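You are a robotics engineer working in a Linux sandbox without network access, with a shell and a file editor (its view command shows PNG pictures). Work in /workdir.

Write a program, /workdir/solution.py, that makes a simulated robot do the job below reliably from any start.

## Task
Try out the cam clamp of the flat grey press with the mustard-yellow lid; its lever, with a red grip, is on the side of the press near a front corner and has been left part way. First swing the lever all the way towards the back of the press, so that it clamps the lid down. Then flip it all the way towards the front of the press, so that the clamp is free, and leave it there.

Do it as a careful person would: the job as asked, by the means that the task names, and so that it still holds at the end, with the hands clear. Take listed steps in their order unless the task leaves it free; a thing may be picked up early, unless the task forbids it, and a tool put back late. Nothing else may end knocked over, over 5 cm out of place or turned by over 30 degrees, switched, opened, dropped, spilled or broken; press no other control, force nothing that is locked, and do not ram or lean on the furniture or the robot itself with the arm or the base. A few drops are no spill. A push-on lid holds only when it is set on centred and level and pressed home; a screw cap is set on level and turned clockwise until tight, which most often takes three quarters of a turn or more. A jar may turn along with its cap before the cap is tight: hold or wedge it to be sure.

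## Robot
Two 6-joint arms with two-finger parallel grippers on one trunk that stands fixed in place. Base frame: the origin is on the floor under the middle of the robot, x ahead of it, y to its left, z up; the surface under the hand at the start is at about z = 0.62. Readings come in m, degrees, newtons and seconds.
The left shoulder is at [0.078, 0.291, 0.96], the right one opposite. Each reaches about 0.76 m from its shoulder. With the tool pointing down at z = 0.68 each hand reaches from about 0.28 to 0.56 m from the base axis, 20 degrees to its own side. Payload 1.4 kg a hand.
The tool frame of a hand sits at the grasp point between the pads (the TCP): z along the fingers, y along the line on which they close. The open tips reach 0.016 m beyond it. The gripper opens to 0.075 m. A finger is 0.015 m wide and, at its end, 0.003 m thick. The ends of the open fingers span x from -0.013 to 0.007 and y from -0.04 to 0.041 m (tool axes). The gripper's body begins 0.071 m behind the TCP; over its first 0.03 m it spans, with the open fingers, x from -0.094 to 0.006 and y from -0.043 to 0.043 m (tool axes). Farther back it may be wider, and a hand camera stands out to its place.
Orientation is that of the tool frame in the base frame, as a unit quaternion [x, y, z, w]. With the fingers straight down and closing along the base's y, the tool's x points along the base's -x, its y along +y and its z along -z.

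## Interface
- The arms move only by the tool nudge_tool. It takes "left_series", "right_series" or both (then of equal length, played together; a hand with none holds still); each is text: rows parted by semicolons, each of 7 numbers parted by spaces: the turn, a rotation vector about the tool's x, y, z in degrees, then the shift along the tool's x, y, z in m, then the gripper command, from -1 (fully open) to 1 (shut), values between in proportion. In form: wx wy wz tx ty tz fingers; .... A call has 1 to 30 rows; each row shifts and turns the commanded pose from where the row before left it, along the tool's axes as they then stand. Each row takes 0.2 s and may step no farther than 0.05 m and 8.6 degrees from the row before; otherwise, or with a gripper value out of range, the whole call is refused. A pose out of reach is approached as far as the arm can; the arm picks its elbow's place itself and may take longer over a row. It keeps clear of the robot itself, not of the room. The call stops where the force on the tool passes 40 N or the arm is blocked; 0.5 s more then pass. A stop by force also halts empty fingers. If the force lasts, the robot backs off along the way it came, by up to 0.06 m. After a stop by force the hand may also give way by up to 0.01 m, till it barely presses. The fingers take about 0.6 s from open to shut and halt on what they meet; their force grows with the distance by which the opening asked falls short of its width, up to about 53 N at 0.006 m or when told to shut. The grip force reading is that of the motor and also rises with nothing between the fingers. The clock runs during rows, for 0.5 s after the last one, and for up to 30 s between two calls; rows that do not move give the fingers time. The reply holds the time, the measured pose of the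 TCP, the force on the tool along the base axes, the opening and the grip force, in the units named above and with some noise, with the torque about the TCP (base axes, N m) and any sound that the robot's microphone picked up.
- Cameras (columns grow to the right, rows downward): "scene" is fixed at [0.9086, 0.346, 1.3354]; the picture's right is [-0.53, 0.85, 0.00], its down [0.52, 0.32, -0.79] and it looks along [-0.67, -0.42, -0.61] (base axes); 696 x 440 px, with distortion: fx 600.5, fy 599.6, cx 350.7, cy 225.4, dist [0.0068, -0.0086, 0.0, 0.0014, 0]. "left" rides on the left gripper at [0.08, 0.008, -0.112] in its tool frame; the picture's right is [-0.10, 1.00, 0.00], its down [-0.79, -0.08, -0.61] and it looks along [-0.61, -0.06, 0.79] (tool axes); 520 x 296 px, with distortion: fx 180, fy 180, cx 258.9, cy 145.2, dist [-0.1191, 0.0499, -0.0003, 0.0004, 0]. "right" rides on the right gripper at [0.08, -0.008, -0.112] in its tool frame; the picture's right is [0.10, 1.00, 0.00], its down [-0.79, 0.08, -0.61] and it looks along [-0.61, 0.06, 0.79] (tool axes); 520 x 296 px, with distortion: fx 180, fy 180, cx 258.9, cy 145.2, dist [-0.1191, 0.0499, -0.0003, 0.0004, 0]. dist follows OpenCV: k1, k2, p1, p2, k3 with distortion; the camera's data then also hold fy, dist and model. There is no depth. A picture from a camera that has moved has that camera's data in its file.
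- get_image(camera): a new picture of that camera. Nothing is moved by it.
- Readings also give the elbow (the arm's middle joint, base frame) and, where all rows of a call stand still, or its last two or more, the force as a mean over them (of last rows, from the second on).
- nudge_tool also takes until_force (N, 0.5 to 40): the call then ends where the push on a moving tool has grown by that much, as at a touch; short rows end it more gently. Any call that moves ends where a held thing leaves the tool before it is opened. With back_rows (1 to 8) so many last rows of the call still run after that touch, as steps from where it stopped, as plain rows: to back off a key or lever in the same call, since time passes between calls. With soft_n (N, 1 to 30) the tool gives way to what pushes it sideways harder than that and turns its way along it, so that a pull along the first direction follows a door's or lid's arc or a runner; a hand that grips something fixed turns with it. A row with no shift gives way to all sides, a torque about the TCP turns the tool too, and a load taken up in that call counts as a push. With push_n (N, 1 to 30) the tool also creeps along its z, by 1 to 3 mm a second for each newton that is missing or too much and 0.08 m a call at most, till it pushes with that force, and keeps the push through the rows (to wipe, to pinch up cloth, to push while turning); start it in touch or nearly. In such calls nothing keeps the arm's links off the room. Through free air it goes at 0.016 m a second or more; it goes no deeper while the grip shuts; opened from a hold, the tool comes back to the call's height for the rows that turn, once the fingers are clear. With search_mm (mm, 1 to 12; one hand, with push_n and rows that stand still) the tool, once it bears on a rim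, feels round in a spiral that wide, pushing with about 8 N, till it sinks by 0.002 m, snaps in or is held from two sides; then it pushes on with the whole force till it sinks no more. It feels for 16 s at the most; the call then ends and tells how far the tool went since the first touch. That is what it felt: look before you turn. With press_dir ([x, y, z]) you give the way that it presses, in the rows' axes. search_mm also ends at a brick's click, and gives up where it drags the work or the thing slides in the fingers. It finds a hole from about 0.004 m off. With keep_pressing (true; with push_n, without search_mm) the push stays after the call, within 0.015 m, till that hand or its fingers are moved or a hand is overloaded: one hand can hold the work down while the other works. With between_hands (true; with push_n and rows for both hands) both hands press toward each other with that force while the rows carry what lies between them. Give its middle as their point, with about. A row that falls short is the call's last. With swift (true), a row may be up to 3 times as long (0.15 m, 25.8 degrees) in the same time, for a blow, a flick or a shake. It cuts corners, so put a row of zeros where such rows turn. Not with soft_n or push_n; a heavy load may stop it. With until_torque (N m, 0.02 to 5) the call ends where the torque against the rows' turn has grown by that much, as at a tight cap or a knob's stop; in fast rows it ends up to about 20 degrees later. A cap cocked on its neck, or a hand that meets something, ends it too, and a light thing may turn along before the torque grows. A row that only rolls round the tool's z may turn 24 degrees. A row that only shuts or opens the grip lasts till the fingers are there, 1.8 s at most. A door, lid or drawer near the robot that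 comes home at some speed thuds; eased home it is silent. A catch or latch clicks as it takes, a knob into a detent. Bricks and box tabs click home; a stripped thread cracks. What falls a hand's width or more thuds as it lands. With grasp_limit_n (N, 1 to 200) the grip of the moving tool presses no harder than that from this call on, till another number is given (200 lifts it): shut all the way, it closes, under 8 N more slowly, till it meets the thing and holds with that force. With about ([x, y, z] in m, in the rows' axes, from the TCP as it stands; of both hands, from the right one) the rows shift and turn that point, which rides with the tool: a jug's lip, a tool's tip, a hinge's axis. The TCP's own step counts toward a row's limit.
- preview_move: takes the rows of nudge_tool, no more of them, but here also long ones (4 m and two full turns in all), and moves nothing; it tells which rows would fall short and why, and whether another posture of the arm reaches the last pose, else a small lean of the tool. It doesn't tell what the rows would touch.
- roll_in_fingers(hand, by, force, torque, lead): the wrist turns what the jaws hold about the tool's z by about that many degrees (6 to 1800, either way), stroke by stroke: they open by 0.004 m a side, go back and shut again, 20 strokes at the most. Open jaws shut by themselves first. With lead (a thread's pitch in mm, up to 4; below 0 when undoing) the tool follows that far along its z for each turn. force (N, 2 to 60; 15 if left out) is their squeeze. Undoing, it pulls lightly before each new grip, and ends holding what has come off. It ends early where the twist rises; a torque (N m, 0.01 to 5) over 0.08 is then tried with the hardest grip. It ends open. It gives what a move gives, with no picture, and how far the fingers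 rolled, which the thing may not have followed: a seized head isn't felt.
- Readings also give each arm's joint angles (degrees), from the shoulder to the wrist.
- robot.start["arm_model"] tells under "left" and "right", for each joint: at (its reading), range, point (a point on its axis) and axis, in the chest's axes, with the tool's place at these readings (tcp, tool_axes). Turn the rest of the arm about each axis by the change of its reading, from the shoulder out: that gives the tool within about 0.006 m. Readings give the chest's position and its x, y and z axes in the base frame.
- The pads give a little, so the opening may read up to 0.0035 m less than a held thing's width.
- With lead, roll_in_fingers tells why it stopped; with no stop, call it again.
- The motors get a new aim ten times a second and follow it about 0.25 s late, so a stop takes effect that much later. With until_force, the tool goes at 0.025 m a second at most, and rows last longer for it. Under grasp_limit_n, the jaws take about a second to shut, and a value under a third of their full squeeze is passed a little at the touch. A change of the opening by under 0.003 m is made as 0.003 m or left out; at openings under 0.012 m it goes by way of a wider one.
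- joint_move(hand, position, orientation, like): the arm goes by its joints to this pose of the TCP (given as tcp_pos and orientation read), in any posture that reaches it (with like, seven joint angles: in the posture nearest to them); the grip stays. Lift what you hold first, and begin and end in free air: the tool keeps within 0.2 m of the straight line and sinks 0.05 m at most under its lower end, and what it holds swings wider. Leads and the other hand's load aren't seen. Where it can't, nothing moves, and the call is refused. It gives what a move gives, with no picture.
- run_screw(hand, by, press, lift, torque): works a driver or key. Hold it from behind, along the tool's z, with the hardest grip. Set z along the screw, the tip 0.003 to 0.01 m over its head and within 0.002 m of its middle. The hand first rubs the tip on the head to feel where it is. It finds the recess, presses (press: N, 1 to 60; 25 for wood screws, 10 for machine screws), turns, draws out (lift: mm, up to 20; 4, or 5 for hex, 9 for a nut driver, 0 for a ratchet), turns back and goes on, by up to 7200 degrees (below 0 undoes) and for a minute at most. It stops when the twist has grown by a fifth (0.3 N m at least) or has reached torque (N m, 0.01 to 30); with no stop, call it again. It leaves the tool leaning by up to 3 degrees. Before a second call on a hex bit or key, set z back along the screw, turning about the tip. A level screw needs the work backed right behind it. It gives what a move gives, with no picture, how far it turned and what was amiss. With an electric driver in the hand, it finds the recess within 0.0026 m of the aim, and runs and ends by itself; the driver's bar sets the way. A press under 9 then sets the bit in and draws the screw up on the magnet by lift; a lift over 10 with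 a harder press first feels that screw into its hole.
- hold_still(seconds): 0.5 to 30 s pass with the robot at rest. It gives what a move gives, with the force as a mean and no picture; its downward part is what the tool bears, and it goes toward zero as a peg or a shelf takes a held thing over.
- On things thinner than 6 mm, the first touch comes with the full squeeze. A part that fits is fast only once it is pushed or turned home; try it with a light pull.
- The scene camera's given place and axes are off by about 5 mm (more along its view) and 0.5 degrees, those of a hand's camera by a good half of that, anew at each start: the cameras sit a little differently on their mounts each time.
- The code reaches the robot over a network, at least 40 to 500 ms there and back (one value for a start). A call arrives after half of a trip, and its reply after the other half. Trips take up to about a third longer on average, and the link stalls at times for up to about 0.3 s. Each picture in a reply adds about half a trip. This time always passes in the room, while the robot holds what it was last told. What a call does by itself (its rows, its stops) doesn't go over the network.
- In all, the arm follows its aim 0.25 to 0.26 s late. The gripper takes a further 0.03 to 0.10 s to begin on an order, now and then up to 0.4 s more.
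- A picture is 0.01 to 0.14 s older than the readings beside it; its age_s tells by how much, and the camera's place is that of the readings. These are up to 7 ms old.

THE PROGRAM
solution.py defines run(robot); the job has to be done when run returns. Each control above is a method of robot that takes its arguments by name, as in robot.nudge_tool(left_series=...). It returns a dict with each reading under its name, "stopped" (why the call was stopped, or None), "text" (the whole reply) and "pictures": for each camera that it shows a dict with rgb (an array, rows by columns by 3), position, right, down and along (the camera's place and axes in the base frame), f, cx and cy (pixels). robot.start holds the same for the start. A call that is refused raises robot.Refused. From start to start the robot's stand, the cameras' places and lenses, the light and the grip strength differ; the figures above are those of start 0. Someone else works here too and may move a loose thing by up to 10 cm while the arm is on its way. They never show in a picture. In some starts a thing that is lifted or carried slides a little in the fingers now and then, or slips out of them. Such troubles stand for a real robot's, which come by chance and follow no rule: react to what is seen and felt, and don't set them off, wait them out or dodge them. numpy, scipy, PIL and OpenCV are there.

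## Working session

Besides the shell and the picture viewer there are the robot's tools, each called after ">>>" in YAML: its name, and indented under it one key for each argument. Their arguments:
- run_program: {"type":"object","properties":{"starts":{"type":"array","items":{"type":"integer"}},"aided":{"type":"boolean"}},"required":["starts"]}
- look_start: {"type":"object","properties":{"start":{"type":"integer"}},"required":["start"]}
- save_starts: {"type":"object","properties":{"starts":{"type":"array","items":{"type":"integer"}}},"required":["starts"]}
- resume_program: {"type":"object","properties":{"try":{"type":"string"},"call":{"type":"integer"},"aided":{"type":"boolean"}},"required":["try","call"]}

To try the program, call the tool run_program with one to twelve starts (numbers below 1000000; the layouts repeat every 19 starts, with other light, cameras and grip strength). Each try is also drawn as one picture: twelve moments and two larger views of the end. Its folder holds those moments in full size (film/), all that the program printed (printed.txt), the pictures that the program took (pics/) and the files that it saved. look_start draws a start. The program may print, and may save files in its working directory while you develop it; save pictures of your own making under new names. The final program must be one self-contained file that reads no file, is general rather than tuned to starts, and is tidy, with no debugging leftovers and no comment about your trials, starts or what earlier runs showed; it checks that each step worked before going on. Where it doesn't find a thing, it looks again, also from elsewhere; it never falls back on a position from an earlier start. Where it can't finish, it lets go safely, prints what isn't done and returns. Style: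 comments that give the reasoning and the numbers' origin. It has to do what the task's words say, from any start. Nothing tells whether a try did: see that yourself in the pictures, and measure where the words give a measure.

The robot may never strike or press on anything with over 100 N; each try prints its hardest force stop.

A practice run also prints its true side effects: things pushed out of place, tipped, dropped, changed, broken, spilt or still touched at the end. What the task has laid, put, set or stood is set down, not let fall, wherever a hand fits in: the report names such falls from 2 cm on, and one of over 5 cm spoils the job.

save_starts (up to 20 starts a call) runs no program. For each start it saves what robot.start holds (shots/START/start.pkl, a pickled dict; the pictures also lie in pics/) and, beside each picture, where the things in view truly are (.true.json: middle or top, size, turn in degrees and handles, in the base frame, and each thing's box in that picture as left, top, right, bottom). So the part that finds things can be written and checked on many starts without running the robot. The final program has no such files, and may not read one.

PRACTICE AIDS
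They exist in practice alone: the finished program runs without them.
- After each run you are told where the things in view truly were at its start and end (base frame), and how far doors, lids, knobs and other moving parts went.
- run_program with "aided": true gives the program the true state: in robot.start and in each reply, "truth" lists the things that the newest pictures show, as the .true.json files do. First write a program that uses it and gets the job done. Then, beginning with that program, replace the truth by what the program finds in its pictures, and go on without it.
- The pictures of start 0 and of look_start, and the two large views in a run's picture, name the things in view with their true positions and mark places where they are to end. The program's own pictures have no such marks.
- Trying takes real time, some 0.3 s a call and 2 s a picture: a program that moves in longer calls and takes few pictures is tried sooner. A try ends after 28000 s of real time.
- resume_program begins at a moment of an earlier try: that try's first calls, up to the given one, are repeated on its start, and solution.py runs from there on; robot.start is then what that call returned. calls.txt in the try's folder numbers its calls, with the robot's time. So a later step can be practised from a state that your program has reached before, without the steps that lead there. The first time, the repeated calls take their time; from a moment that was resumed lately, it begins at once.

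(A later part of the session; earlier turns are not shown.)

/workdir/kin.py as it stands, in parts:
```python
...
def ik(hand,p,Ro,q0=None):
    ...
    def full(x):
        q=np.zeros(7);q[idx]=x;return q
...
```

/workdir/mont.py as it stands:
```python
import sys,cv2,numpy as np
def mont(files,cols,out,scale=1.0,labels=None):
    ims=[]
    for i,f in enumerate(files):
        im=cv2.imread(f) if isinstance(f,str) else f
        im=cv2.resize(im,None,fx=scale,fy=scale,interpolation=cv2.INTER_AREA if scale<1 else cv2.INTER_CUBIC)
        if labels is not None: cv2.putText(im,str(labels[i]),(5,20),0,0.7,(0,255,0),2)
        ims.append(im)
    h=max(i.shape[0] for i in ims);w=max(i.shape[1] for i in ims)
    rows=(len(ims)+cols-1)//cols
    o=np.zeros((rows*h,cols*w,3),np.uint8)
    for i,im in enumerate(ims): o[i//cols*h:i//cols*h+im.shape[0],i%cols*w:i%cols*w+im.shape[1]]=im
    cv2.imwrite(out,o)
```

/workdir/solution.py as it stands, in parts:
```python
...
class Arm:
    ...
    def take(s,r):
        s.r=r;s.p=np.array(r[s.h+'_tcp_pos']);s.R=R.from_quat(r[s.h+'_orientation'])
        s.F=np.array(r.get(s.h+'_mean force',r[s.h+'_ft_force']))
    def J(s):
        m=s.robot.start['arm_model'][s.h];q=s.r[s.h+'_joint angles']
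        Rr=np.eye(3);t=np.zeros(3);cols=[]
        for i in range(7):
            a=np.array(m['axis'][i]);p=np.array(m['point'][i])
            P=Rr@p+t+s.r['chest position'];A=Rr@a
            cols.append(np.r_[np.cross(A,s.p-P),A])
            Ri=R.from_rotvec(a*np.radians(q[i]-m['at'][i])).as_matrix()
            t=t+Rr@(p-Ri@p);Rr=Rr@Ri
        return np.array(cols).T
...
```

```bash
cd /workdir; for s in 0 2 1; do cut -c1-200 runs/004_start$s/printed.txt | head -36; echo; done; python3 -c "
import pickle
for s in [0,2,1]:
    try: L=pickle.load(open(f'runs/004_start{s}/log.pkl','rb'))
    except Exception as e: print(e);continue
    for l in L:
        if l['r']['stopped']: print(s,l['r']['stopped'])
"
```

```text
pre       t 1.6 p [0.4643 0.0306 0.8848] off [-2.  2. -6.] rot [-1.1 -0.3 -0.1] F [0.7 0.5 3.4] |F| 3.5 T [-0.01, 0.09, -0.04] w 0.075  th 34.1 ang 17.2 
at        t 4.0 p [0.5623 0.0327 0.8568] off [ 0.  0. -5.] rot [-0.7 -0.6  0.2] F [-6.7  4.6  3.9] |F| 9.0 T [-0.09, -0.11, 0.04] w 0.075  th 16.0 ang 17.2 
shut      t 6.1 p [0.5631 0.0344 0.8562] off [-0. -1. -4.] rot [-0.1 -0.5  0.5] F [-4.1  1.8  2.1] |F| 5.0 T [0.02, -0.01, 0.18] w 0.0217  th 15.8 ang 17.1 
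arc       t 7.6 p [0.5969 0.0346 0.8634] off [ 5. -2. -2.] rot [1.1 0.3 1. ] F [-8.3  2.7  3.4] |F| 9.4 T [0.03, 0.05, 0.32] w 0.0217  th 6.3 ang 7.7 
f 10      t 9.2 p [0.5996 0.0362 0.8648] off [17.  9. 24.] rot [0.9 0.2 0.7] F [-4.1 -3.  -1.5] |F| 5.3 T [0.46, 0.12, 0.64] w 0.0217  th 5.6 ang 7.2 
f 12.5    t 10.5 p [0.6024 0.0369 0.8655] off [21. 13. 31.] rot [0.6 0.4 0. ] F [-7.5 -2.1 -2.1] |F| 8.0 T [0.32, 0.11, 0.59] w 0.0217  th 4.8 ang 6.5 
f 15      t 11.8 p [0.6042 0.0373 0.8659] off [26. 16. 36.] rot [ 0.6  0.7 -0.1] F [-12.5   0.    0.1] |F| 12.5 T [0.3, 0.12, 0.61] w 0.0217  th 4.3 ang 6.1 
f 17.5    t 13.1 p [0.606  0.0377 0.8661] off [31. 19. 42.] rot [ 0.6  1.1 -0.2] F [-15.9   1.    0.1] |F| 15.9 T [0.27, 0.22, 0.39] w 0.0217  th 3.8 ang 5.7 
f 20      t 14.3 p [0.6085 0.0382 0.8662] off [35. 22. 47.] rot [ 0.6  1.4 -0.1] F [-16.8   0.4   1.3] |F| 16.9 T [0.36, 0.25, 0.4] w 0.0217  th 3.1 ang 5.1 
f 22.5    t 15.6 p [0.6109 0.0385 0.8666] off [39. 26. 52.] rot [ 0.8  1.7 -0.3] F [-20.1   1.3   1.8] |F| 20.2 T [0.38, 0.36, 0.43] w 0.0217  th 2.5 ang 4.5 
f 25      t 16.9 p [0.6145 0.0389 0.8672] off [42. 29. 56.] rot [ 0.9  2.1 -0.2] F [-23.5   2.1   3. ] |F| 23.8 T [0.51, 0.42, 0.54] w 0.0217  th 1.5 ang 3.6 
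f 27.5    t 18.1 p [0.6202 0.0392 0.8674] off [44. 33. 59.] rot [ 1.   2.1 -0.4] F [-25.4   2.2   2.6] |F| 25.6 T [0.48, 0.29, 0.45] w 0.0217  th -0.1 ang 2.2 
f 27.5    t 19.4 p [0.627  0.0392 0.8673] off [41. 35. 55.] rot [ 1.   2.  -0.7] F [-22.8   1.    2.3] |F| 23.0 T [0.58, 0.36, 0.47] w 0.0217  th -1.9 ang 0.4 
f 27.5    t 20.7 p [0.6345 0.0396 0.8673] off [38. 36. 49.] rot [ 0.9  1.8 -0.9] F [-19.9  -0.6   2. ] |F| 20.0 T [0.62, 0.33, 0.52] w 0.0217  th -3.9 ang -1.7 
f 27.5    t 21.9 p [0.6367 0.0397 0.8667] off [41. 38. 43.] rot [ 1.4  2.1 -1.1] F [-26.1   2.4   4.7] |F| 26.7 T [0.4, 0.2, 0.04] w 0.0215  th -4.5 ang -2.1 
f 30      t 23.2 p [0.6393 0.04   0.8664] off [44. 42. 44.] rot [ 2.1  2.2 -1.2] F [-31.2   3.2   6.2] |F| 32.0 T [0.3, 0.1, 0.01] w 0.0213  th -5.2 ang -2.3 
f 32.5    t 24.4 p [0.6499 0.04   0.8654] off [39. 47. 46.] rot [ 1.7  1.6 -1.4] F [-30.    2.8   5.4] |F| 30.6 T [0.51, 0.06, 0.06] w 0.0208  th -8.1 ang -4.0 click
f 16.25   t 26.5 p [0.6484 0.0379 0.8649] off [24. 27. 17.] rot [ 1.7  1.8 -1.7] F [-16.5   2.    4.2] |F| 17.2 T [0.26, -0.02, -0.17] w 0.0208  th -7.7 ang -4.0 
f 0       t 28.4 p [0.6467 0.0351 0.8649] off [2. 3. 0.] rot [ 1.8  1.2 -1.6] F [ 3.4 -2.2  1. ] |F| 4.1 T [0.46, 0.26, -0.02] w 0.0208  th -7.2 ang -4.0 
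f -12.5   t 30.1 p [0.644  0.0306 0.865 ] off [-15. -15. -14.] rot [ 1.9  0.9 -1.9] F [11.8 -0.8 -0.7] |F| 11.8 T [0.4, 0.16, -0.26] w 0.0208  th -6.5 ang -4.0 
f -12.5   t 31.3 p [0.6436 0.0302 0.8651] off [-18. -19. -15.] rot [ 1.9  0.5 -1.4] F [13.   0.1 -1.2] |F| 13.1 T [0.43, 0.09, -0.25] w 0.0208  th -6.4 ang -4.0 
f -15     t 32.6 p [0.6434 0.0296 0.865 ] off [-22. -23. -17.] rot [ 1.9  0.1 -1.1] F [11.4  2.2 -1.5] |F| 11.7 T [0.34, 0.04, -0.36] w 0.0208  th -6.4 ang -4.0 
f -17.5   t 33.9 p [0.6431 0.0292 0.865 ] off [-25. -27. -20.] rot [ 2.   0.  -1.1] F [11.8  2.7 -1.4] |F| 12.2 T [0.36, 0.02, -0.34] w 0.0208  th -6.3 ang -3.9 
f -20     t 35.1 p [0.6427 0.0287 0.8651] off [-29. -31. -23.] rot [ 2.  -0.  -0.9] F [13.7  3.2 -0.7] |F| 14.1 T [0.32, 0.09, -0.33] w 0.0208  th -6.2 ang -3.9 
f -22.5   t 36.4 p [0.6423 0.0283 0.8651] off [-33. -35. -26.] rot [ 2.1 -0.  -1. ] F [16.2  2.6 -1.5] |F| 16.5 T [0.43, 0.09, -0.29] w 0.0208  th -6.1 ang -3.9 
f -25     t 37.7 p [0.6421 0.0275 0.8651] off [-37. -38. -29.] rot [ 2.  -0.2 -0.6] F [14.3  5.3 -1.6] |F| 15.3 T [0.39, -0.03, -0.3] w 0.0208  th -6.0 ang -3.9 
f -27.5   t 39.0 p [0.6419 0.0271 0.8651] off [-41. -42. -32.] rot [ 2.3 -0.2 -0.1] F [14.9  5.5 -1.7] |F| 16.0 T [0.27, -0.07, -0.33] w 0.0208  th -6.0 ang -3.9 
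f -30     t 40.2 p [0.6415 0.0267 0.8651] off [-44. -46. -35.] rot [ 2.4 -0.4  0.1] F [16.7  6.1 -1. ] |F| 17.8 T [0.35, 0.06, -0.28] w 0.0208  th -5.8 ang -3.9 
f -32.5   t 41.5 p [0.641  0.0261 0.8652] off [-48. -50. -38.] rot [ 2.4 -0.5  0.5] F [19.1  5.2 -1.1] |F| 19.8 T [0.34, 0.07, -0.24] w 0.0208  th -5.7 ang -3.9 
f -35     t 42.7 p [0.6406 0.0256 0.8649] off [-52. -53. -41.] rot [ 2.7 -0.4  1. ] F [16.4  8.1 -0.3] |F| 18.2 T [0.31, 0.07, -0.23] w 0.0208  th -5.6 ang -3.9 
f -37.5   t 44.0 p [0.6404 0.0254 0.865 ] off [-56. -57. -44.] rot [ 2.7 -0.2  1.2] F [18.1  7.8 -0.8] |F| 19.7 T [0.21, 0.01, -0.29] w 0.0208  th -5.5 ang -3.9 
f -40     t 45.3 p [0.6401 0.025  0.865 ] off [-60. -61. -47.] rot [ 2.8 -0.4  1.8] F [18.8  8.7 -0.2] |F| 20.7 T [0.21, 0.03, -0.29] w 0.0208  th -5.5 ang -3.9 
f -42.5   t 46.5 p [0.6398 0.0245 0.865 ] off [-63. -64. -50.] rot [ 3.2 -0.5  2.3] F [18.6  9.5  0.1] |F| 20.8 T [0.24, 0.03, -0.26] w 0.0205  th -5.4 ang -3.9 
f -45     t 47.8 p [0.6396 0.0241 0.865 ] off [-67. -68. -53.] rot [ 3.2 -0.4  2.4] F [21.6  9.5 -0.6] |F| 23.6 T [0.17, 0.01, -0.28] w 0.0205  th -5.3 ang -3.9 
f -47.5   t 49.1 p [0.6391 0.0237 0.8648] off [-71. -71. -56.] rot [ 3.4 -0.4  2.7] F [19.3 11.1  0.5] |F| 22.3 T [0.13, 0.05, -0.25] w 0.0205  th -5.2 ang -3.9 
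f -50     t 50.3 p [0.6387 0.0233 0.8648] off [-75. -74. -60.] rot [ 3.5 -0.3  3.2] F [22.7 10.3  0.4] |F| 24.9 T [0.2, 0.04, -0.2] w 0.0205  th -5.1 ang -3.9 

pre       t 1.6 p [ 0.4643 -0.0645  0.8847] off [-2. -3. -6.] rot [ 0.8 -0.5  0.1] F [-0.2  0.8  2.2] |F| 2.3 T [0.01, 0.09, 0.05] w 0.0751  th 34.1 ang 17.2 
at        t 4.0 p [ 0.5613 -0.0663  0.8563] off [ 1. -1. -5.] rot [ 0.6 -0.6 -0.2] F [-4.4 -1.6  2. ] |F| 5.1 T [0.05, -0.05, -0.03] w 0.0751  th 16.3 ang 17.2 
shut      t 6.1 p [ 0.5614 -0.0655  0.8555] off [ 1. -2. -4.] rot [ 0.5 -0.5  0.3] F [-3.9 -2.   2. ] |F| 4.8 T [0.08, -0.04, 0.17] w 0.0212  th 16.3 ang 17.2 
arc       t 7.6 p [ 0.5978 -0.0656  0.8631] off [ 4. -1. -2.] rot [0.1 0.1 0.1] F [-9.3 -4.5  2.7] |F| 10.7 T [0.14, 0.12, 0.07] w 0.0212  th 6.1 ang 6.5 
f 10      t 9.2 p [ 0.5999 -0.0671  0.8646] off [16. -8. 25.] rot [ 0.1  0.2 -0.1] F [-7.1  0.8 -0.5] |F| 7.2 T [-0.05, 0.03, -0.26] w 0.0212  th 5.5 ang 6.3 
f 12.5    t 10.5 p [ 0.6013 -0.0677  0.8648] off [ 21. -11.  32.] rot [ 0.2  0.5 -0. ] F [-12.   -0.5  -1.2] |F| 12.0 T [-0.04, 0.02, -0.19] w 0.0212  th 5.1 ang 6.0 
f 15      t 11.8 p [ 0.6029 -0.0679  0.8652] off [ 26. -14.  38.] rot [0.1 0.8 0.1] F [-13.8  -1.   -0. ] |F| 13.8 T [-0.03, 0.07, -0.23] w 0.0212  th 4.7 ang 5.6 
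f 17.5    t 13.0 p [ 0.6046 -0.0683  0.8654] off [ 30. -16.  44.] rot [0.1 1.4 0.1] F [-15.   -0.4   1.4] |F| 15.0 T [-0.12, 0.29, -0.19] w 0.0212  th 4.2 ang 5.2 
f 20      t 14.3 p [ 0.6067 -0.0686  0.8658] off [ 34. -19.  50.] rot [0.2 1.8 0.3] F [-18.4  -1.4   1.2] |F| 18.5 T [-0.13, 0.22, -0.26] w 0.0212  th 3.6 ang 4.8 
f 22.5    t 15.5 p [ 0.6094 -0.0691  0.866 ] off [ 38. -21.  55.] rot [0.1 2.  0.2] F [-23.6  -3.    1.7] |F| 23.9 T [-0.08, 0.27, -0.28] w 0.0212  th 2.9 ang 4.0 
f 25      t 16.8 p [ 0.613  -0.0694  0.8661] off [ 41. -24.  60.] rot [0.1 2.2 0.4] F [-23.8  -2.4   3.2] |F| 24.1 T [-0.2, 0.32, -0.2] w 0.0209  th 1.9 ang 3.2 
f 27.5    t 18.1 p [ 0.62   -0.0694  0.8664] off [ 41. -28.  63.] rot [0.2 2.  0.6] F [-25.   -3.2   3.1] |F| 25.4 T [-0.12, 0.37, -0.09] w 0.0209  th -0.0 ang 1.1 
f 27.5    t 19.4 p [ 0.6294 -0.0693  0.8671] off [ 36. -30.  57.] rot [0.4 1.6 0.9] F [-17.9  -0.1   0.8] |F| 18.0 T [-0.13, 0.02, -0.33] w 0.0209  th -2.5 ang -1.6 
f 27.5    t 20.7 p [ 0.6322 -0.0698  0.8658] off [ 40. -32.  50.] rot [0.3 2.2 0.8] F [-27.6  -3.2   4.6] |F| 28.2 T [0.0, 0.24, -0.02] w 0.0209  th -3.3 ang -2.2 
f 30      t 21.9 p [ 0.6406 -0.07    0.8652] off [ 38. -36.  52.] rot [0.4 1.7 0.4] F [-25.2  -1.5   4.1] |F| 25.6 T [0.08, -0.01, 0.05] w 0.0206  th -5.6 ang -4.0 click
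f 15      t 24.0 p [ 0.6394 -0.0678  0.8643] off [ 22. -21.  22.] rot [0.3 1.9 0.5] F [-15.3  -1.4   5.2] |F| 16.2 T [0.18, 0.22, 0.27] w 0.0206  th -5.3 ang -4.0 
f 0       t 25.9 p [ 0.6375 -0.0644  0.8639] off [ 2. -3.  0.] rot [0.2 1.7 0.9] F [-1.2 -0.7  2.6] |F| 3.0 T [0.13, 0.34, 0.29] w 0.0206  th -4.8 ang -4.0 
f -12.5   t 27.5 p [ 0.6354 -0.0605  0.8638] off [-16.  12. -19.] rot [0.2 0.5 0.9] F [ 6.8 -1.5  1.5] |F| 7.1 T [0.22, 0.26, 0.34] w 0.0206  th -4.2 ang -4.0 
f -12.5   t 28.8 p [ 0.6351 -0.06    0.8638] off [-18.  16. -19.] rot [0.2 0.5 0.7] F [ 7.5 -3.4  0.6] |F| 8.3 T [0.24, 0.22, 0.52] w 0.0206  th -4.1 ang -4.0 
f -15     t 30.1 p [ 0.635  -0.0598  0.8634] off [-22.  19. -23.] rot [0.2 0.3 0.6] F [ 7.4 -3.7  1.5] |F| 8.4 T [0.26, 0.19, 0.54] w 0.0206  th -4.1 ang -4.0 
f -17.5   t 31.3 p [ 0.6348 -0.0592  0.8633] off [-26.  22. -27.] rot [0.2 0.1 0.1] F [ 8.5 -4.4  0.5] |F| 9.6 T [0.24, 0.11, 0.5] w 0.0206  th -4.1 ang -4.0 
f -20     t 32.6 p [ 0.6346 -0.0587  0.8631] off [-29.  25. -31.] rot [ 0.2 -0.   0.1] F [10.  -4.6  1.2] |F| 11.0 T [0.31, 0.17, 0.54] w 0.0206  th -4.0 ang -4.0 
f -22.5   t 33.8 p [ 0.6338 -0.0581  0.8632] off [-32.  28. -35.] rot [ 0.1 -0.1 -0.3] F [ 9.  -6.5  1.5] |F| 11.2 T [0.3, 0.15, 0.51] w 0.0206  th -3.8 ang -3.9 
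f -25     t 35.1 p [ 0.6334 -0.0575  0.8633] off [-37.  31. -39.] rot [ 0.2 -0.4 -0.6] F [12.4 -5.6 -0.1] |F| 13.6 T [0.26, 0.14, 0.49] w 0.0206  th -3.7 ang -3.9 
f -27.5   t 36.4 p [ 0.6329 -0.057   0.8632] off [-40.  35. -43.] rot [ 0.1 -0.4 -0.7] F [13.5 -6.7  0.6] |F| 15.1 T [0.35, 0.14, 0.5] w 0.0206  th -3.5 ang -3.9 
f -30     t 37.6 p [ 0.6329 -0.0563  0.8627] off [-45.  37. -47.] rot [ 0.  -0.6 -1.1] F [15.4 -6.7  0.7] |F| 16.8 T [0.29, 0.19, 0.48] w 0.0209  th -3.6 ang -3.9 
f -32.5   t 38.9 p [ 0.6326 -0.0559  0.8625] off [-48.  41. -51.] rot [ 0.  -0.8 -1.6] F [13.7 -7.8  0.8] |F| 15.8 T [0.39, 0.11, 0.46] w 0.0209  th -3.5 ang -3.9 
f -35     t 40.1 p [ 0.6322 -0.0556  0.8626] off [-51.  44. -55.] rot [-0.  -0.9 -1.9] F [14.3 -8.7  1.6] |F| 16.8 T [0.42, 0.11, 0.5] w 0.0209  th -3.4 ang -3.9 
f -37.5   t 41.4 p [ 0.632  -0.0552  0.8624] off [-55.  47. -58.] rot [-0.1 -0.7 -2.4] F [16.3 -8.1  1.6] |F| 18.3 T [0.38, 0.27, 0.47] w 0.0209  th -3.3 ang -3.9 
f -40     t 42.6 p [ 0.6316 -0.0549  0.8623] off [-59.  50. -62.] rot [-0.2 -0.6 -2.9] F [ 13.3 -11.2   2.7] |F| 17.6 T [0.5, 0.13, 0.51] w 0.0209  th -3.2 ang -3.9 
f -42.5   t 43.9 p [ 0.6313 -0.0545  0.8621] off [-63.  52. -67.] rot [-0.2 -0.7 -3.2] F [ 14.9 -10.4   2.8] |F| 18.4 T [0.53, 0.12, 0.42] w 0.0209  th -3.1 ang -3.9 
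f -45     t 45.2 p [ 0.6311 -0.0541  0.8614] off [-67.  55. -70.] rot [-0.3 -0.7 -3.9] F [ 13.4 -11.6   3.5] |F| 18.0 T [0.63, 0.2, 0.49] w 0.0206  th -3.1 ang -3.9 
f -47.5   t 46.4 p [ 0.6307 -0.0537  0.8612] off [-71.  58. -75.] rot [-0.3 -0.8 -4.3] F [ 15.6 -12.2   4.4] |F| 20.3 T [0.64, 0.21, 0.48] w 0.0206  th -3.0 ang -3.9 
f -50     t 47.7 p [ 0.6303 -0.0533  0.8611] off [-74.  60. -79.] rot [-0.5 -0.9 -4.7] F [ 17.  -11.6   4.2] |F| 21.0 T [0.61, 0.25, 0.52] w 0.0206  th -2.9 ang -3.9 
f -52.5   t 49.0 p [ 0.6301 -0.0528  0.8603] off [-79.  63. -83.] rot [-0.6 -0.5 -4.9] F [ 15.  -14.2   4.4] |F| 21.1 T [0.75, 0.2, 0.54] w 0.0206  th -2.8 ang -3.9 
f -55     t 50.7 p [ 0.6337 -0.0615  0.8643] off [0. 0. 0.] rot [-0.2 -1.5 -7.5] F [ 15.2 -14.2   5.8] |F| 21.6 T [-0.23, 0.0, -0.43] w 0.0206 STOP th -3.7 ang -3.9 

pre       t 1.5 p [ 0.4641 -0.0199  0.886 ] off [-2.  3. -7.] rot [-1.2 -0.2  0.1] F [-0.2 -0.3  1.9] |F| 1.9 T [0.01, 0.08, 0.01] w 0.0751  th 34.0 ang 17.2 
at        t 3.9 p [ 0.5613 -0.0181  0.8568] off [ 1.  1. -5.] rot [-0.9 -0.5  0.4] F [-3.9  3.3  2.5] |F| 5.7 T [-0.08, -0.04, 0.08] w 0.0751  th 16.2 ang 17.2 
shut      t 6.0 p [ 0.5618 -0.0209  0.8563] off [ 1.  4. -5.] rot [-0.8 -0.5 -0.5] F [-3.   2.1  2.1] |F| 4.2 T [-0.1, 0.08, -0.18] w 0.0207  th 16.1 ang 17.4 
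arc       t 7.5 p [ 0.5973 -0.0203  0.864 ] off [ 5.  3. -3.] rot [-0.3  0.3 -0.5] F [-6.3  5.5  2.1] |F| 8.6 T [-0.34, 0.11, -0.11] w 0.0207  th 6.2 ang 6.9 
f 10      t 9.2 p [ 0.6001 -0.0186  0.8655] off [19. 13. 24.] rot [-0.5  0.8 -0.4] F [-9.4  3.  -1.3] |F| 9.9 T [0.0, 0.0, 0.14] w 0.0207  th 5.4 ang 6.5 
f 12.5    t 10.5 p [ 0.6023 -0.0177  0.8657] off [25. 17. 30.] rot [-0.5  1.  -0.5] F [-13.    2.9   0.4] |F| 13.4 T [-0.08, 0.09, 0.08] w 0.0207  th 4.8 ang 6.0 
f 15      t 11.8 p [ 0.6042 -0.0173  0.8659] off [30. 22. 35.] rot [-0.5  1.4 -0.5] F [-15.4   3.8   1.4] |F| 16.0 T [-0.05, 0.2, 0.03] w 0.0207  th 4.3 ang 5.6 
f 17.5    t 13.0 p [ 0.6062 -0.0166  0.8661] off [35. 25. 41.] rot [-0.4  1.7 -0.4] F [-16.7   2.8   0.9] |F| 17.0 T [0.0, 0.19, 0.15] w 0.0207  th 3.7 ang 5.1 
f 20      t 14.3 p [ 0.609  -0.016   0.8664] off [39. 29. 45.] rot [-0.3  2.  -0.5] F [-22.    5.6   2.6] |F| 22.9 T [0.06, 0.32, -0.04] w 0.0207  th 3.0 ang 4.5 
f 22.5    t 15.6 p [ 0.6126 -0.0153  0.8666] off [43. 34. 49.] rot [-0.2  2.2 -0.5] F [-24.1   5.4   2.1] |F| 24.8 T [0.04, 0.17, 0.17] w 0.0207  th 2.0 ang 3.5 
f 25      t 16.8 p [ 0.6181 -0.0148  0.8669] off [46. 39. 52.] rot [-0.3  2.5 -0.5] F [-24.8   4.8   2.4] |F| 25.4 T [0.16, 0.24, 0.24] w 0.0207  th 0.5 ang 2.1 
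f 25      t 18.1 p [ 0.6259 -0.015   0.8672] off [42. 41. 48.] rot [-0.6  2.2 -1.2] F [-22.6   3.8   2. ] |F| 23.0 T [0.18, 0.22, 0.17] w 0.0207  th -1.6 ang -0.2 
f 25      t 19.3 p [ 0.6324 -0.0148  0.8667] off [41. 43. 42.] rot [-0.8  2.2 -1.5] F [-24.    4.8   3. ] |F| 24.7 T [0.0, 0.27, -0.04] w 0.0207  th -3.4 ang -2.0 
f 25      t 20.6 p [ 0.6343 -0.0146  0.8658] off [44. 44. 37.] rot [-0.4  3.1 -1.2] F [-27.8   5.3   5.5] |F| 28.9 T [-0.19, 0.39, -0.18] w 0.0207  th -3.9 ang -2.4 
f 27.5    t 21.8 p [ 0.6389 -0.0199  0.8655] off [0. 0. 0.] rot [-1.   2.8 -1.8] F [-29.1   5.2   6. ] |F| 30.1 T [0.04, 0.2, 0.0] w 0.0207 STOP th -5.1 ang -4.0 click
f 13.75   t 23.8 p [ 0.6399 -0.0171  0.865 ] off [24. 23. 18.] rot [-0.6  2.1 -1.1] F [-17.3   4.8   5.1] |F| 18.6 T [-0.36, 0.31, -0.41] w 0.0207  th -5.4 ang -4.0 
f 0       t 25.7 p [ 0.6383 -0.02    0.8653] off [ 2.  3. -0.] rot [-0.7  0.9 -1.3] F [-0.1 -0.4  2.7] |F| 2.8 T [-0.23, 0.45, -0.3] w 0.0207  th -5.0 ang -4.0 
f -12.5   t 27.6 p [ 0.6352 -0.0257  0.8651] off [-19. -18. -15.] rot [-0.9  0.5 -1.5] F [2.8 5.1 1.2] |F| 5.9 T [-0.32, 0.31, -0.54] w 0.0207  th -4.1 ang -4.0 
f -12.5   t 28.9 p [ 0.6346 -0.0265  0.8653] off [-22. -23. -16.] rot [-0.8  0.4 -0.9] F [1.6 7.5 1.3] |F| 7.8 T [-0.38, 0.26, -0.6] w 0.0207  th -4.0 ang -4.0 
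f -15     t 30.2 p [ 0.6342 -0.027   0.8651] off [-27. -28. -19.] rot [-0.8  0.1 -0.5] F [5.4 5.9 0.5] |F| 8.0 T [-0.41, 0.26, -0.58] w 0.0207  th -3.9 ang -4.0 
f -17.5   t 31.4 p [ 0.634  -0.0278  0.8651] off [-32. -32. -23.] rot [-0.7 -0.1  0. ] F [5. 8. 1.] |F| 9.4 T [-0.43, 0.22, -0.54] w 0.0207  th -3.8 ang -4.0 
f -20     t 32.8 p [ 0.6338 -0.0284  0.8649] off [-37. -37. -26.] rot [-0.8 -0.2  0.4] F [5.5 8.8 1.2] |F| 10.4 T [-0.44, 0.19, -0.57] w 0.0204  th -3.8 ang -4.0 
f -22.5   t 34.1 p [ 0.6332 -0.029   0.8651] off [-41. -42. -29.] rot [-0.8 -0.5  0.7] F [8.2 8.2 0.9] |F| 11.6 T [-0.46, 0.13, -0.54] w 0.0204  th -3.6 ang -4.0 
f -25     t 35.4 p [ 0.633 -0.03   0.865] off [-46. -46. -32.] rot [-0.7 -0.3  1.2] F [8.2 9.  0.7] |F| 12.2 T [-0.58, 0.25, -0.56] w 0.0204  th -3.5 ang -3.9 
f -27.5   t 36.6 p [ 0.6326 -0.0307  0.8647] off [-50. -51. -35.] rot [-0.6 -0.5  1.6] F [ 8.4 10.8  1.6] |F| 13.8 T [-0.59, 0.29, -0.6] w 0.0204  th -3.4 ang -3.9 
f -30     t 37.9 p [ 0.6323 -0.0312  0.8647] off [-55. -56. -39.] rot [-0.6 -0.8  2. ] F [ 9.  11.5  1.2] |F| 14.7 T [-0.72, 0.25, -0.58] w 0.0204  th -3.4 ang -3.9 
f -32.5   t 38.8 p [ 0.6321 -0.0313  0.8647] off [-60. -61. -42.] rot [-0.5 -0.8  2. ] F [10.9  9.8  1.5] |F| 14.7 T [-0.58, 0.3, -0.57] w 0.0204  th -3.3 ang -3.9 
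f -35     t 39.6 p [ 0.6321 -0.0313  0.8647] off [-65. -66. -46.] rot [-0.5 -0.8  2. ] F [11.8 10.1  0.9] |F| 15.6 T [-0.64, 0.26, -0.58] w 0.0204  th -3.3 ang -3.9 
f -37.5   t 40.5 p [ 0.6321 -0.0313  0.8647] off [-69. -70. -49.] rot [-0.6 -0.8  2.1] F [10.7 10.   1.1] |F| 14.7 T [-0.64, 0.32, -0.58] w 0.0204  th -3.3 ang -3.9 
f -40     t 41.4 p [ 0.6322 -0.0313  0.8647] off [-74. -75. -52.] rot [-0.6 -0.8  2.1] F [11.7  9.7  1.1] |F| 15.2 T [-0.59, 0.32, -0.56] w 0.0204  th -3.3 ang -3.9 
f -42.5   t 42.2 p [ 0.6322 -0.0313  0.8647] off [-78. -80. -55.] rot [-0.6 -0.8  2.1] F [12.4 10.2  1. ] |F| 16.1 T [-0.62, 0.33, -0.57] w 0.0204  th -3.3 ang -3.9 
f -45     t 43.1 p [ 0.6322 -0.0313  0.8647] off [-83. -84. -59.] rot [-0.6 -0.8  2.1] F [12.5  9.8  0.6] |F| 15.9 T [-0.63, 0.31, -0.56] w 0.0204  th -3.3 ang -3.9 
f -47.5   t 44.0 p [ 0.6322 -0.0313  0.8647] off [-88. -89. -62.] rot [-0.6 -0.8  2.1] F [11.8  9.3  1.2] |F| 15.1 T [-0.61, 0.29, -0.58] w 0.0204  th -3.3 ang -3.9 
f -50     t 44.8 p [ 0.6322 -0.0313  0.8647] off [-92. -94. -65.] rot [-0.6 -0.8  2.1] F [11.5 10.   1.3] |F| 15.3 T [-0.56, 0.34, -0.53] w 0.0204  th -3.3 ang -3.9 
f -52.5   t 45.7 p [ 0.6322 -0.0313  0.8647] off [-97. -98. -68.] rot [-0.6 -0.8  2.1] F [11.   9.3  1.5] |F| 14.5 T [-0.57, 0.31, -0.53] w 0.0204  th -3.3 ang -3.9 
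f -55     t 46.5 p [ 0.6322 -0.0313  0.8647] off [-101. -103.  -71.] rot [-0.6 -0.8  2.3] F [11.7 10.1  1.1] |F| 15.5 T [-0.6, 0.25, -0.55] w 0.0204  th -3.3 ang -3.9 

0 stopped in row 3 (left hand): the arm was blocked; the commanded pose is now the measured one
0 stopped in row 7 (left hand): the force on the tool passed its limit at 41 N (the readings are from after the stop); the commanded pose is now the measured one
2 stopped in row 3 (right hand): the arm was blocked; the commanded pose is now the measured one
2 stopped in row 6 (right hand): the force on the tool passed its limit at 40 N (the readings are from after the stop); the commanded pose is now the measured one
[Errno 2] No such file or directory: 'runs/004_start1/log.pkl'
```

```bash
cd /workdir; cat > an2.py <<'E'
import sys,pickle,numpy as np
from kin import *
import matplotlib; matplotlib.use('Agg'); import matplotlib.pyplot as plt
np.set_printoptions(precision=2,suppress=True,linewidth=170)
idx=[0,1,3,4,5,6]
fig,ax=plt.subplots(2,3,figsize=(16,9))
for f in sys.argv[1:]:
    X=[];Y=[]
    for l in pickle.load(open(f+'/log.pkl','rb')):
        r=l['r'];h=l['h']
        if r['stopped']: continue
        q=r[h+'_joint angles']
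        qm,_=ik(h,np.array(r[h+'_tcp_pos']),R.from_quat(r[h+'_orientation']).as_matrix(),q)
        qc,e=ik(h,l['cp'],R.from_quat(l['cq']).as_matrix(),q)
        w=np.r_[r[h+'_ft_force'],r[h+'_torque']]
        X.append((qc-qm)[idx]);Y.append((-l['J'].T@w)[idx])
    X=np.array(X);Y=np.array(Y)
    for j in range(6):
        ax.flat[j].plot(X[:,j],Y[:,j],'.-',lw=.4,label=f);ax.flat[j].grid(True)
    print(f,[round(np.polyfit(np.radians(X[:,j]),Y[:,j],1)[0],1) for j in range(6)])
plt.savefig('v/a.png')
E
python3 an2.py runs/004_start0 runs/004_start2
```

```text
Traceback (most recent call last):
  File "/workdir/an2.py", line 3, in <module>
    import matplotlib; matplotlib.use('Agg'); import matplotlib.pyplot as plt
    ^^^^^^^^^^^^^^^^^
ModuleNotFoundError: No module named 'matplotlib'
```

```bash
cd /workdir; cat > plot.py <<'E'
import numpy as np,cv2
COL=[(200,0,0),(0,0,220),(0,150,0),(150,0,150),(0,140,200),(120,120,0),(0,0,0),(100,100,255),(255,150,0),(80,200,80),(120,120,120),(200,80,200)]
def plot(series,title='',W=600,H=420,line=True):
    im=np.full((H,W,3),255,np.uint8)
    ax=np.concatenate([np.asarray(s[0],float) for s in series]);ay=np.concatenate([np.asarray(s[1],float) for s in series])
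    x0,x1,y0,y1=ax.min(),ax.max()+1e-9,ay.min(),ay.max()+1e-9
    P=lambda x,y:(int(50+(x-x0)/(x1-x0)*(W-65)),int(H-30-(y-y0)/(y1-y0)*(H-55)))
    def ticks(a,b):
        s=10**np.floor(np.log10((b-a)/4));s*=min([1,2,5,10],key=lambda k:abs((b-a)/(s*k)-7))
        return np.arange(np.ceil(a/s)*s,b,s)
    for t in ticks(x0,x1): cv2.line(im,P(t,y0),P(t,y1),(220,)*3);cv2.putText(im,'%g'%round(t,6),(P(t,y0)[0]-10,H-10),0,.4,(0,0,0))
    for t in ticks(y0,y1): cv2.line(im,P(x0,t),P(x1,t),(220,)*3);cv2.putText(im,'%g'%round(t,6),(2,P(x0,t)[1]+4),0,.4,(0,0,0))
    for i,(x,y) in enumerate(series):
        pts=[P(a,b) for a,b in zip(x,y)]
        for p in pts: cv2.circle(im,p,2,COL[i%12],-1)
        if line: cv2.polylines(im,[np.array(pts)],False,COL[i%12],1,cv2.LINE_AA)
    cv2.putText(im,title,(60,16),0,.5,(0,0,0))
    return im
E
cat > an2.py <<'E'
import sys,pickle,numpy as np
from kin import *
from plot import plot
from mont import mont
np.set_printoptions(precision=2,suppress=True,linewidth=170)
idx=[0,1,3,4,5,6]
S=[[] for j in range(6)]
for f in sys.argv[1:]:
    X=[];Y=[]
    for l in pickle.load(open(f+'/log.pkl','rb')):
        r=l['r'];h=l['h']
        if r['stopped']: continue
        q=r[h+'_joint angles']
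        qm,_=ik(h,np.array(r[h+'_tcp_pos']),R.from_quat(r[h+'_orientation']).as_matrix(),q)
        qc,e=ik(h,l['cp'],R.from_quat(l['cq']).as_matrix(),q)
        w=np.r_[r[h+'_ft_force'],r[h+'_torque']]
        X.append((qc-qm)[idx]);Y.append((-l['J'].T@w)[idx])
    X=np.array(X);Y=np.array(Y)
    for j in range(6): S[j].append((X[:,j],Y[:,j]))
    print(f,[round(np.polyfit(np.radians(X[:,j]),Y[:,j],1)[0],1) for j in range(6)])
mont([plot(s,'joint %d'%j) for j,s in enumerate(S)],3,'v/a.png')
E
python3 an2.py runs/004_start0 runs/004_start2
```

```text
runs/004_start0 [np.float64(78.3), np.float64(76.9), np.float64(71.0), np.float64(10.4), np.float64(12.4), np.float64(10.7)]
runs/004_start2 [np.float64(78.5), np.float64(85.3), np.float64(72.5), np.float64(11.0), np.float64(11.2), np.float64(4.6)]
```

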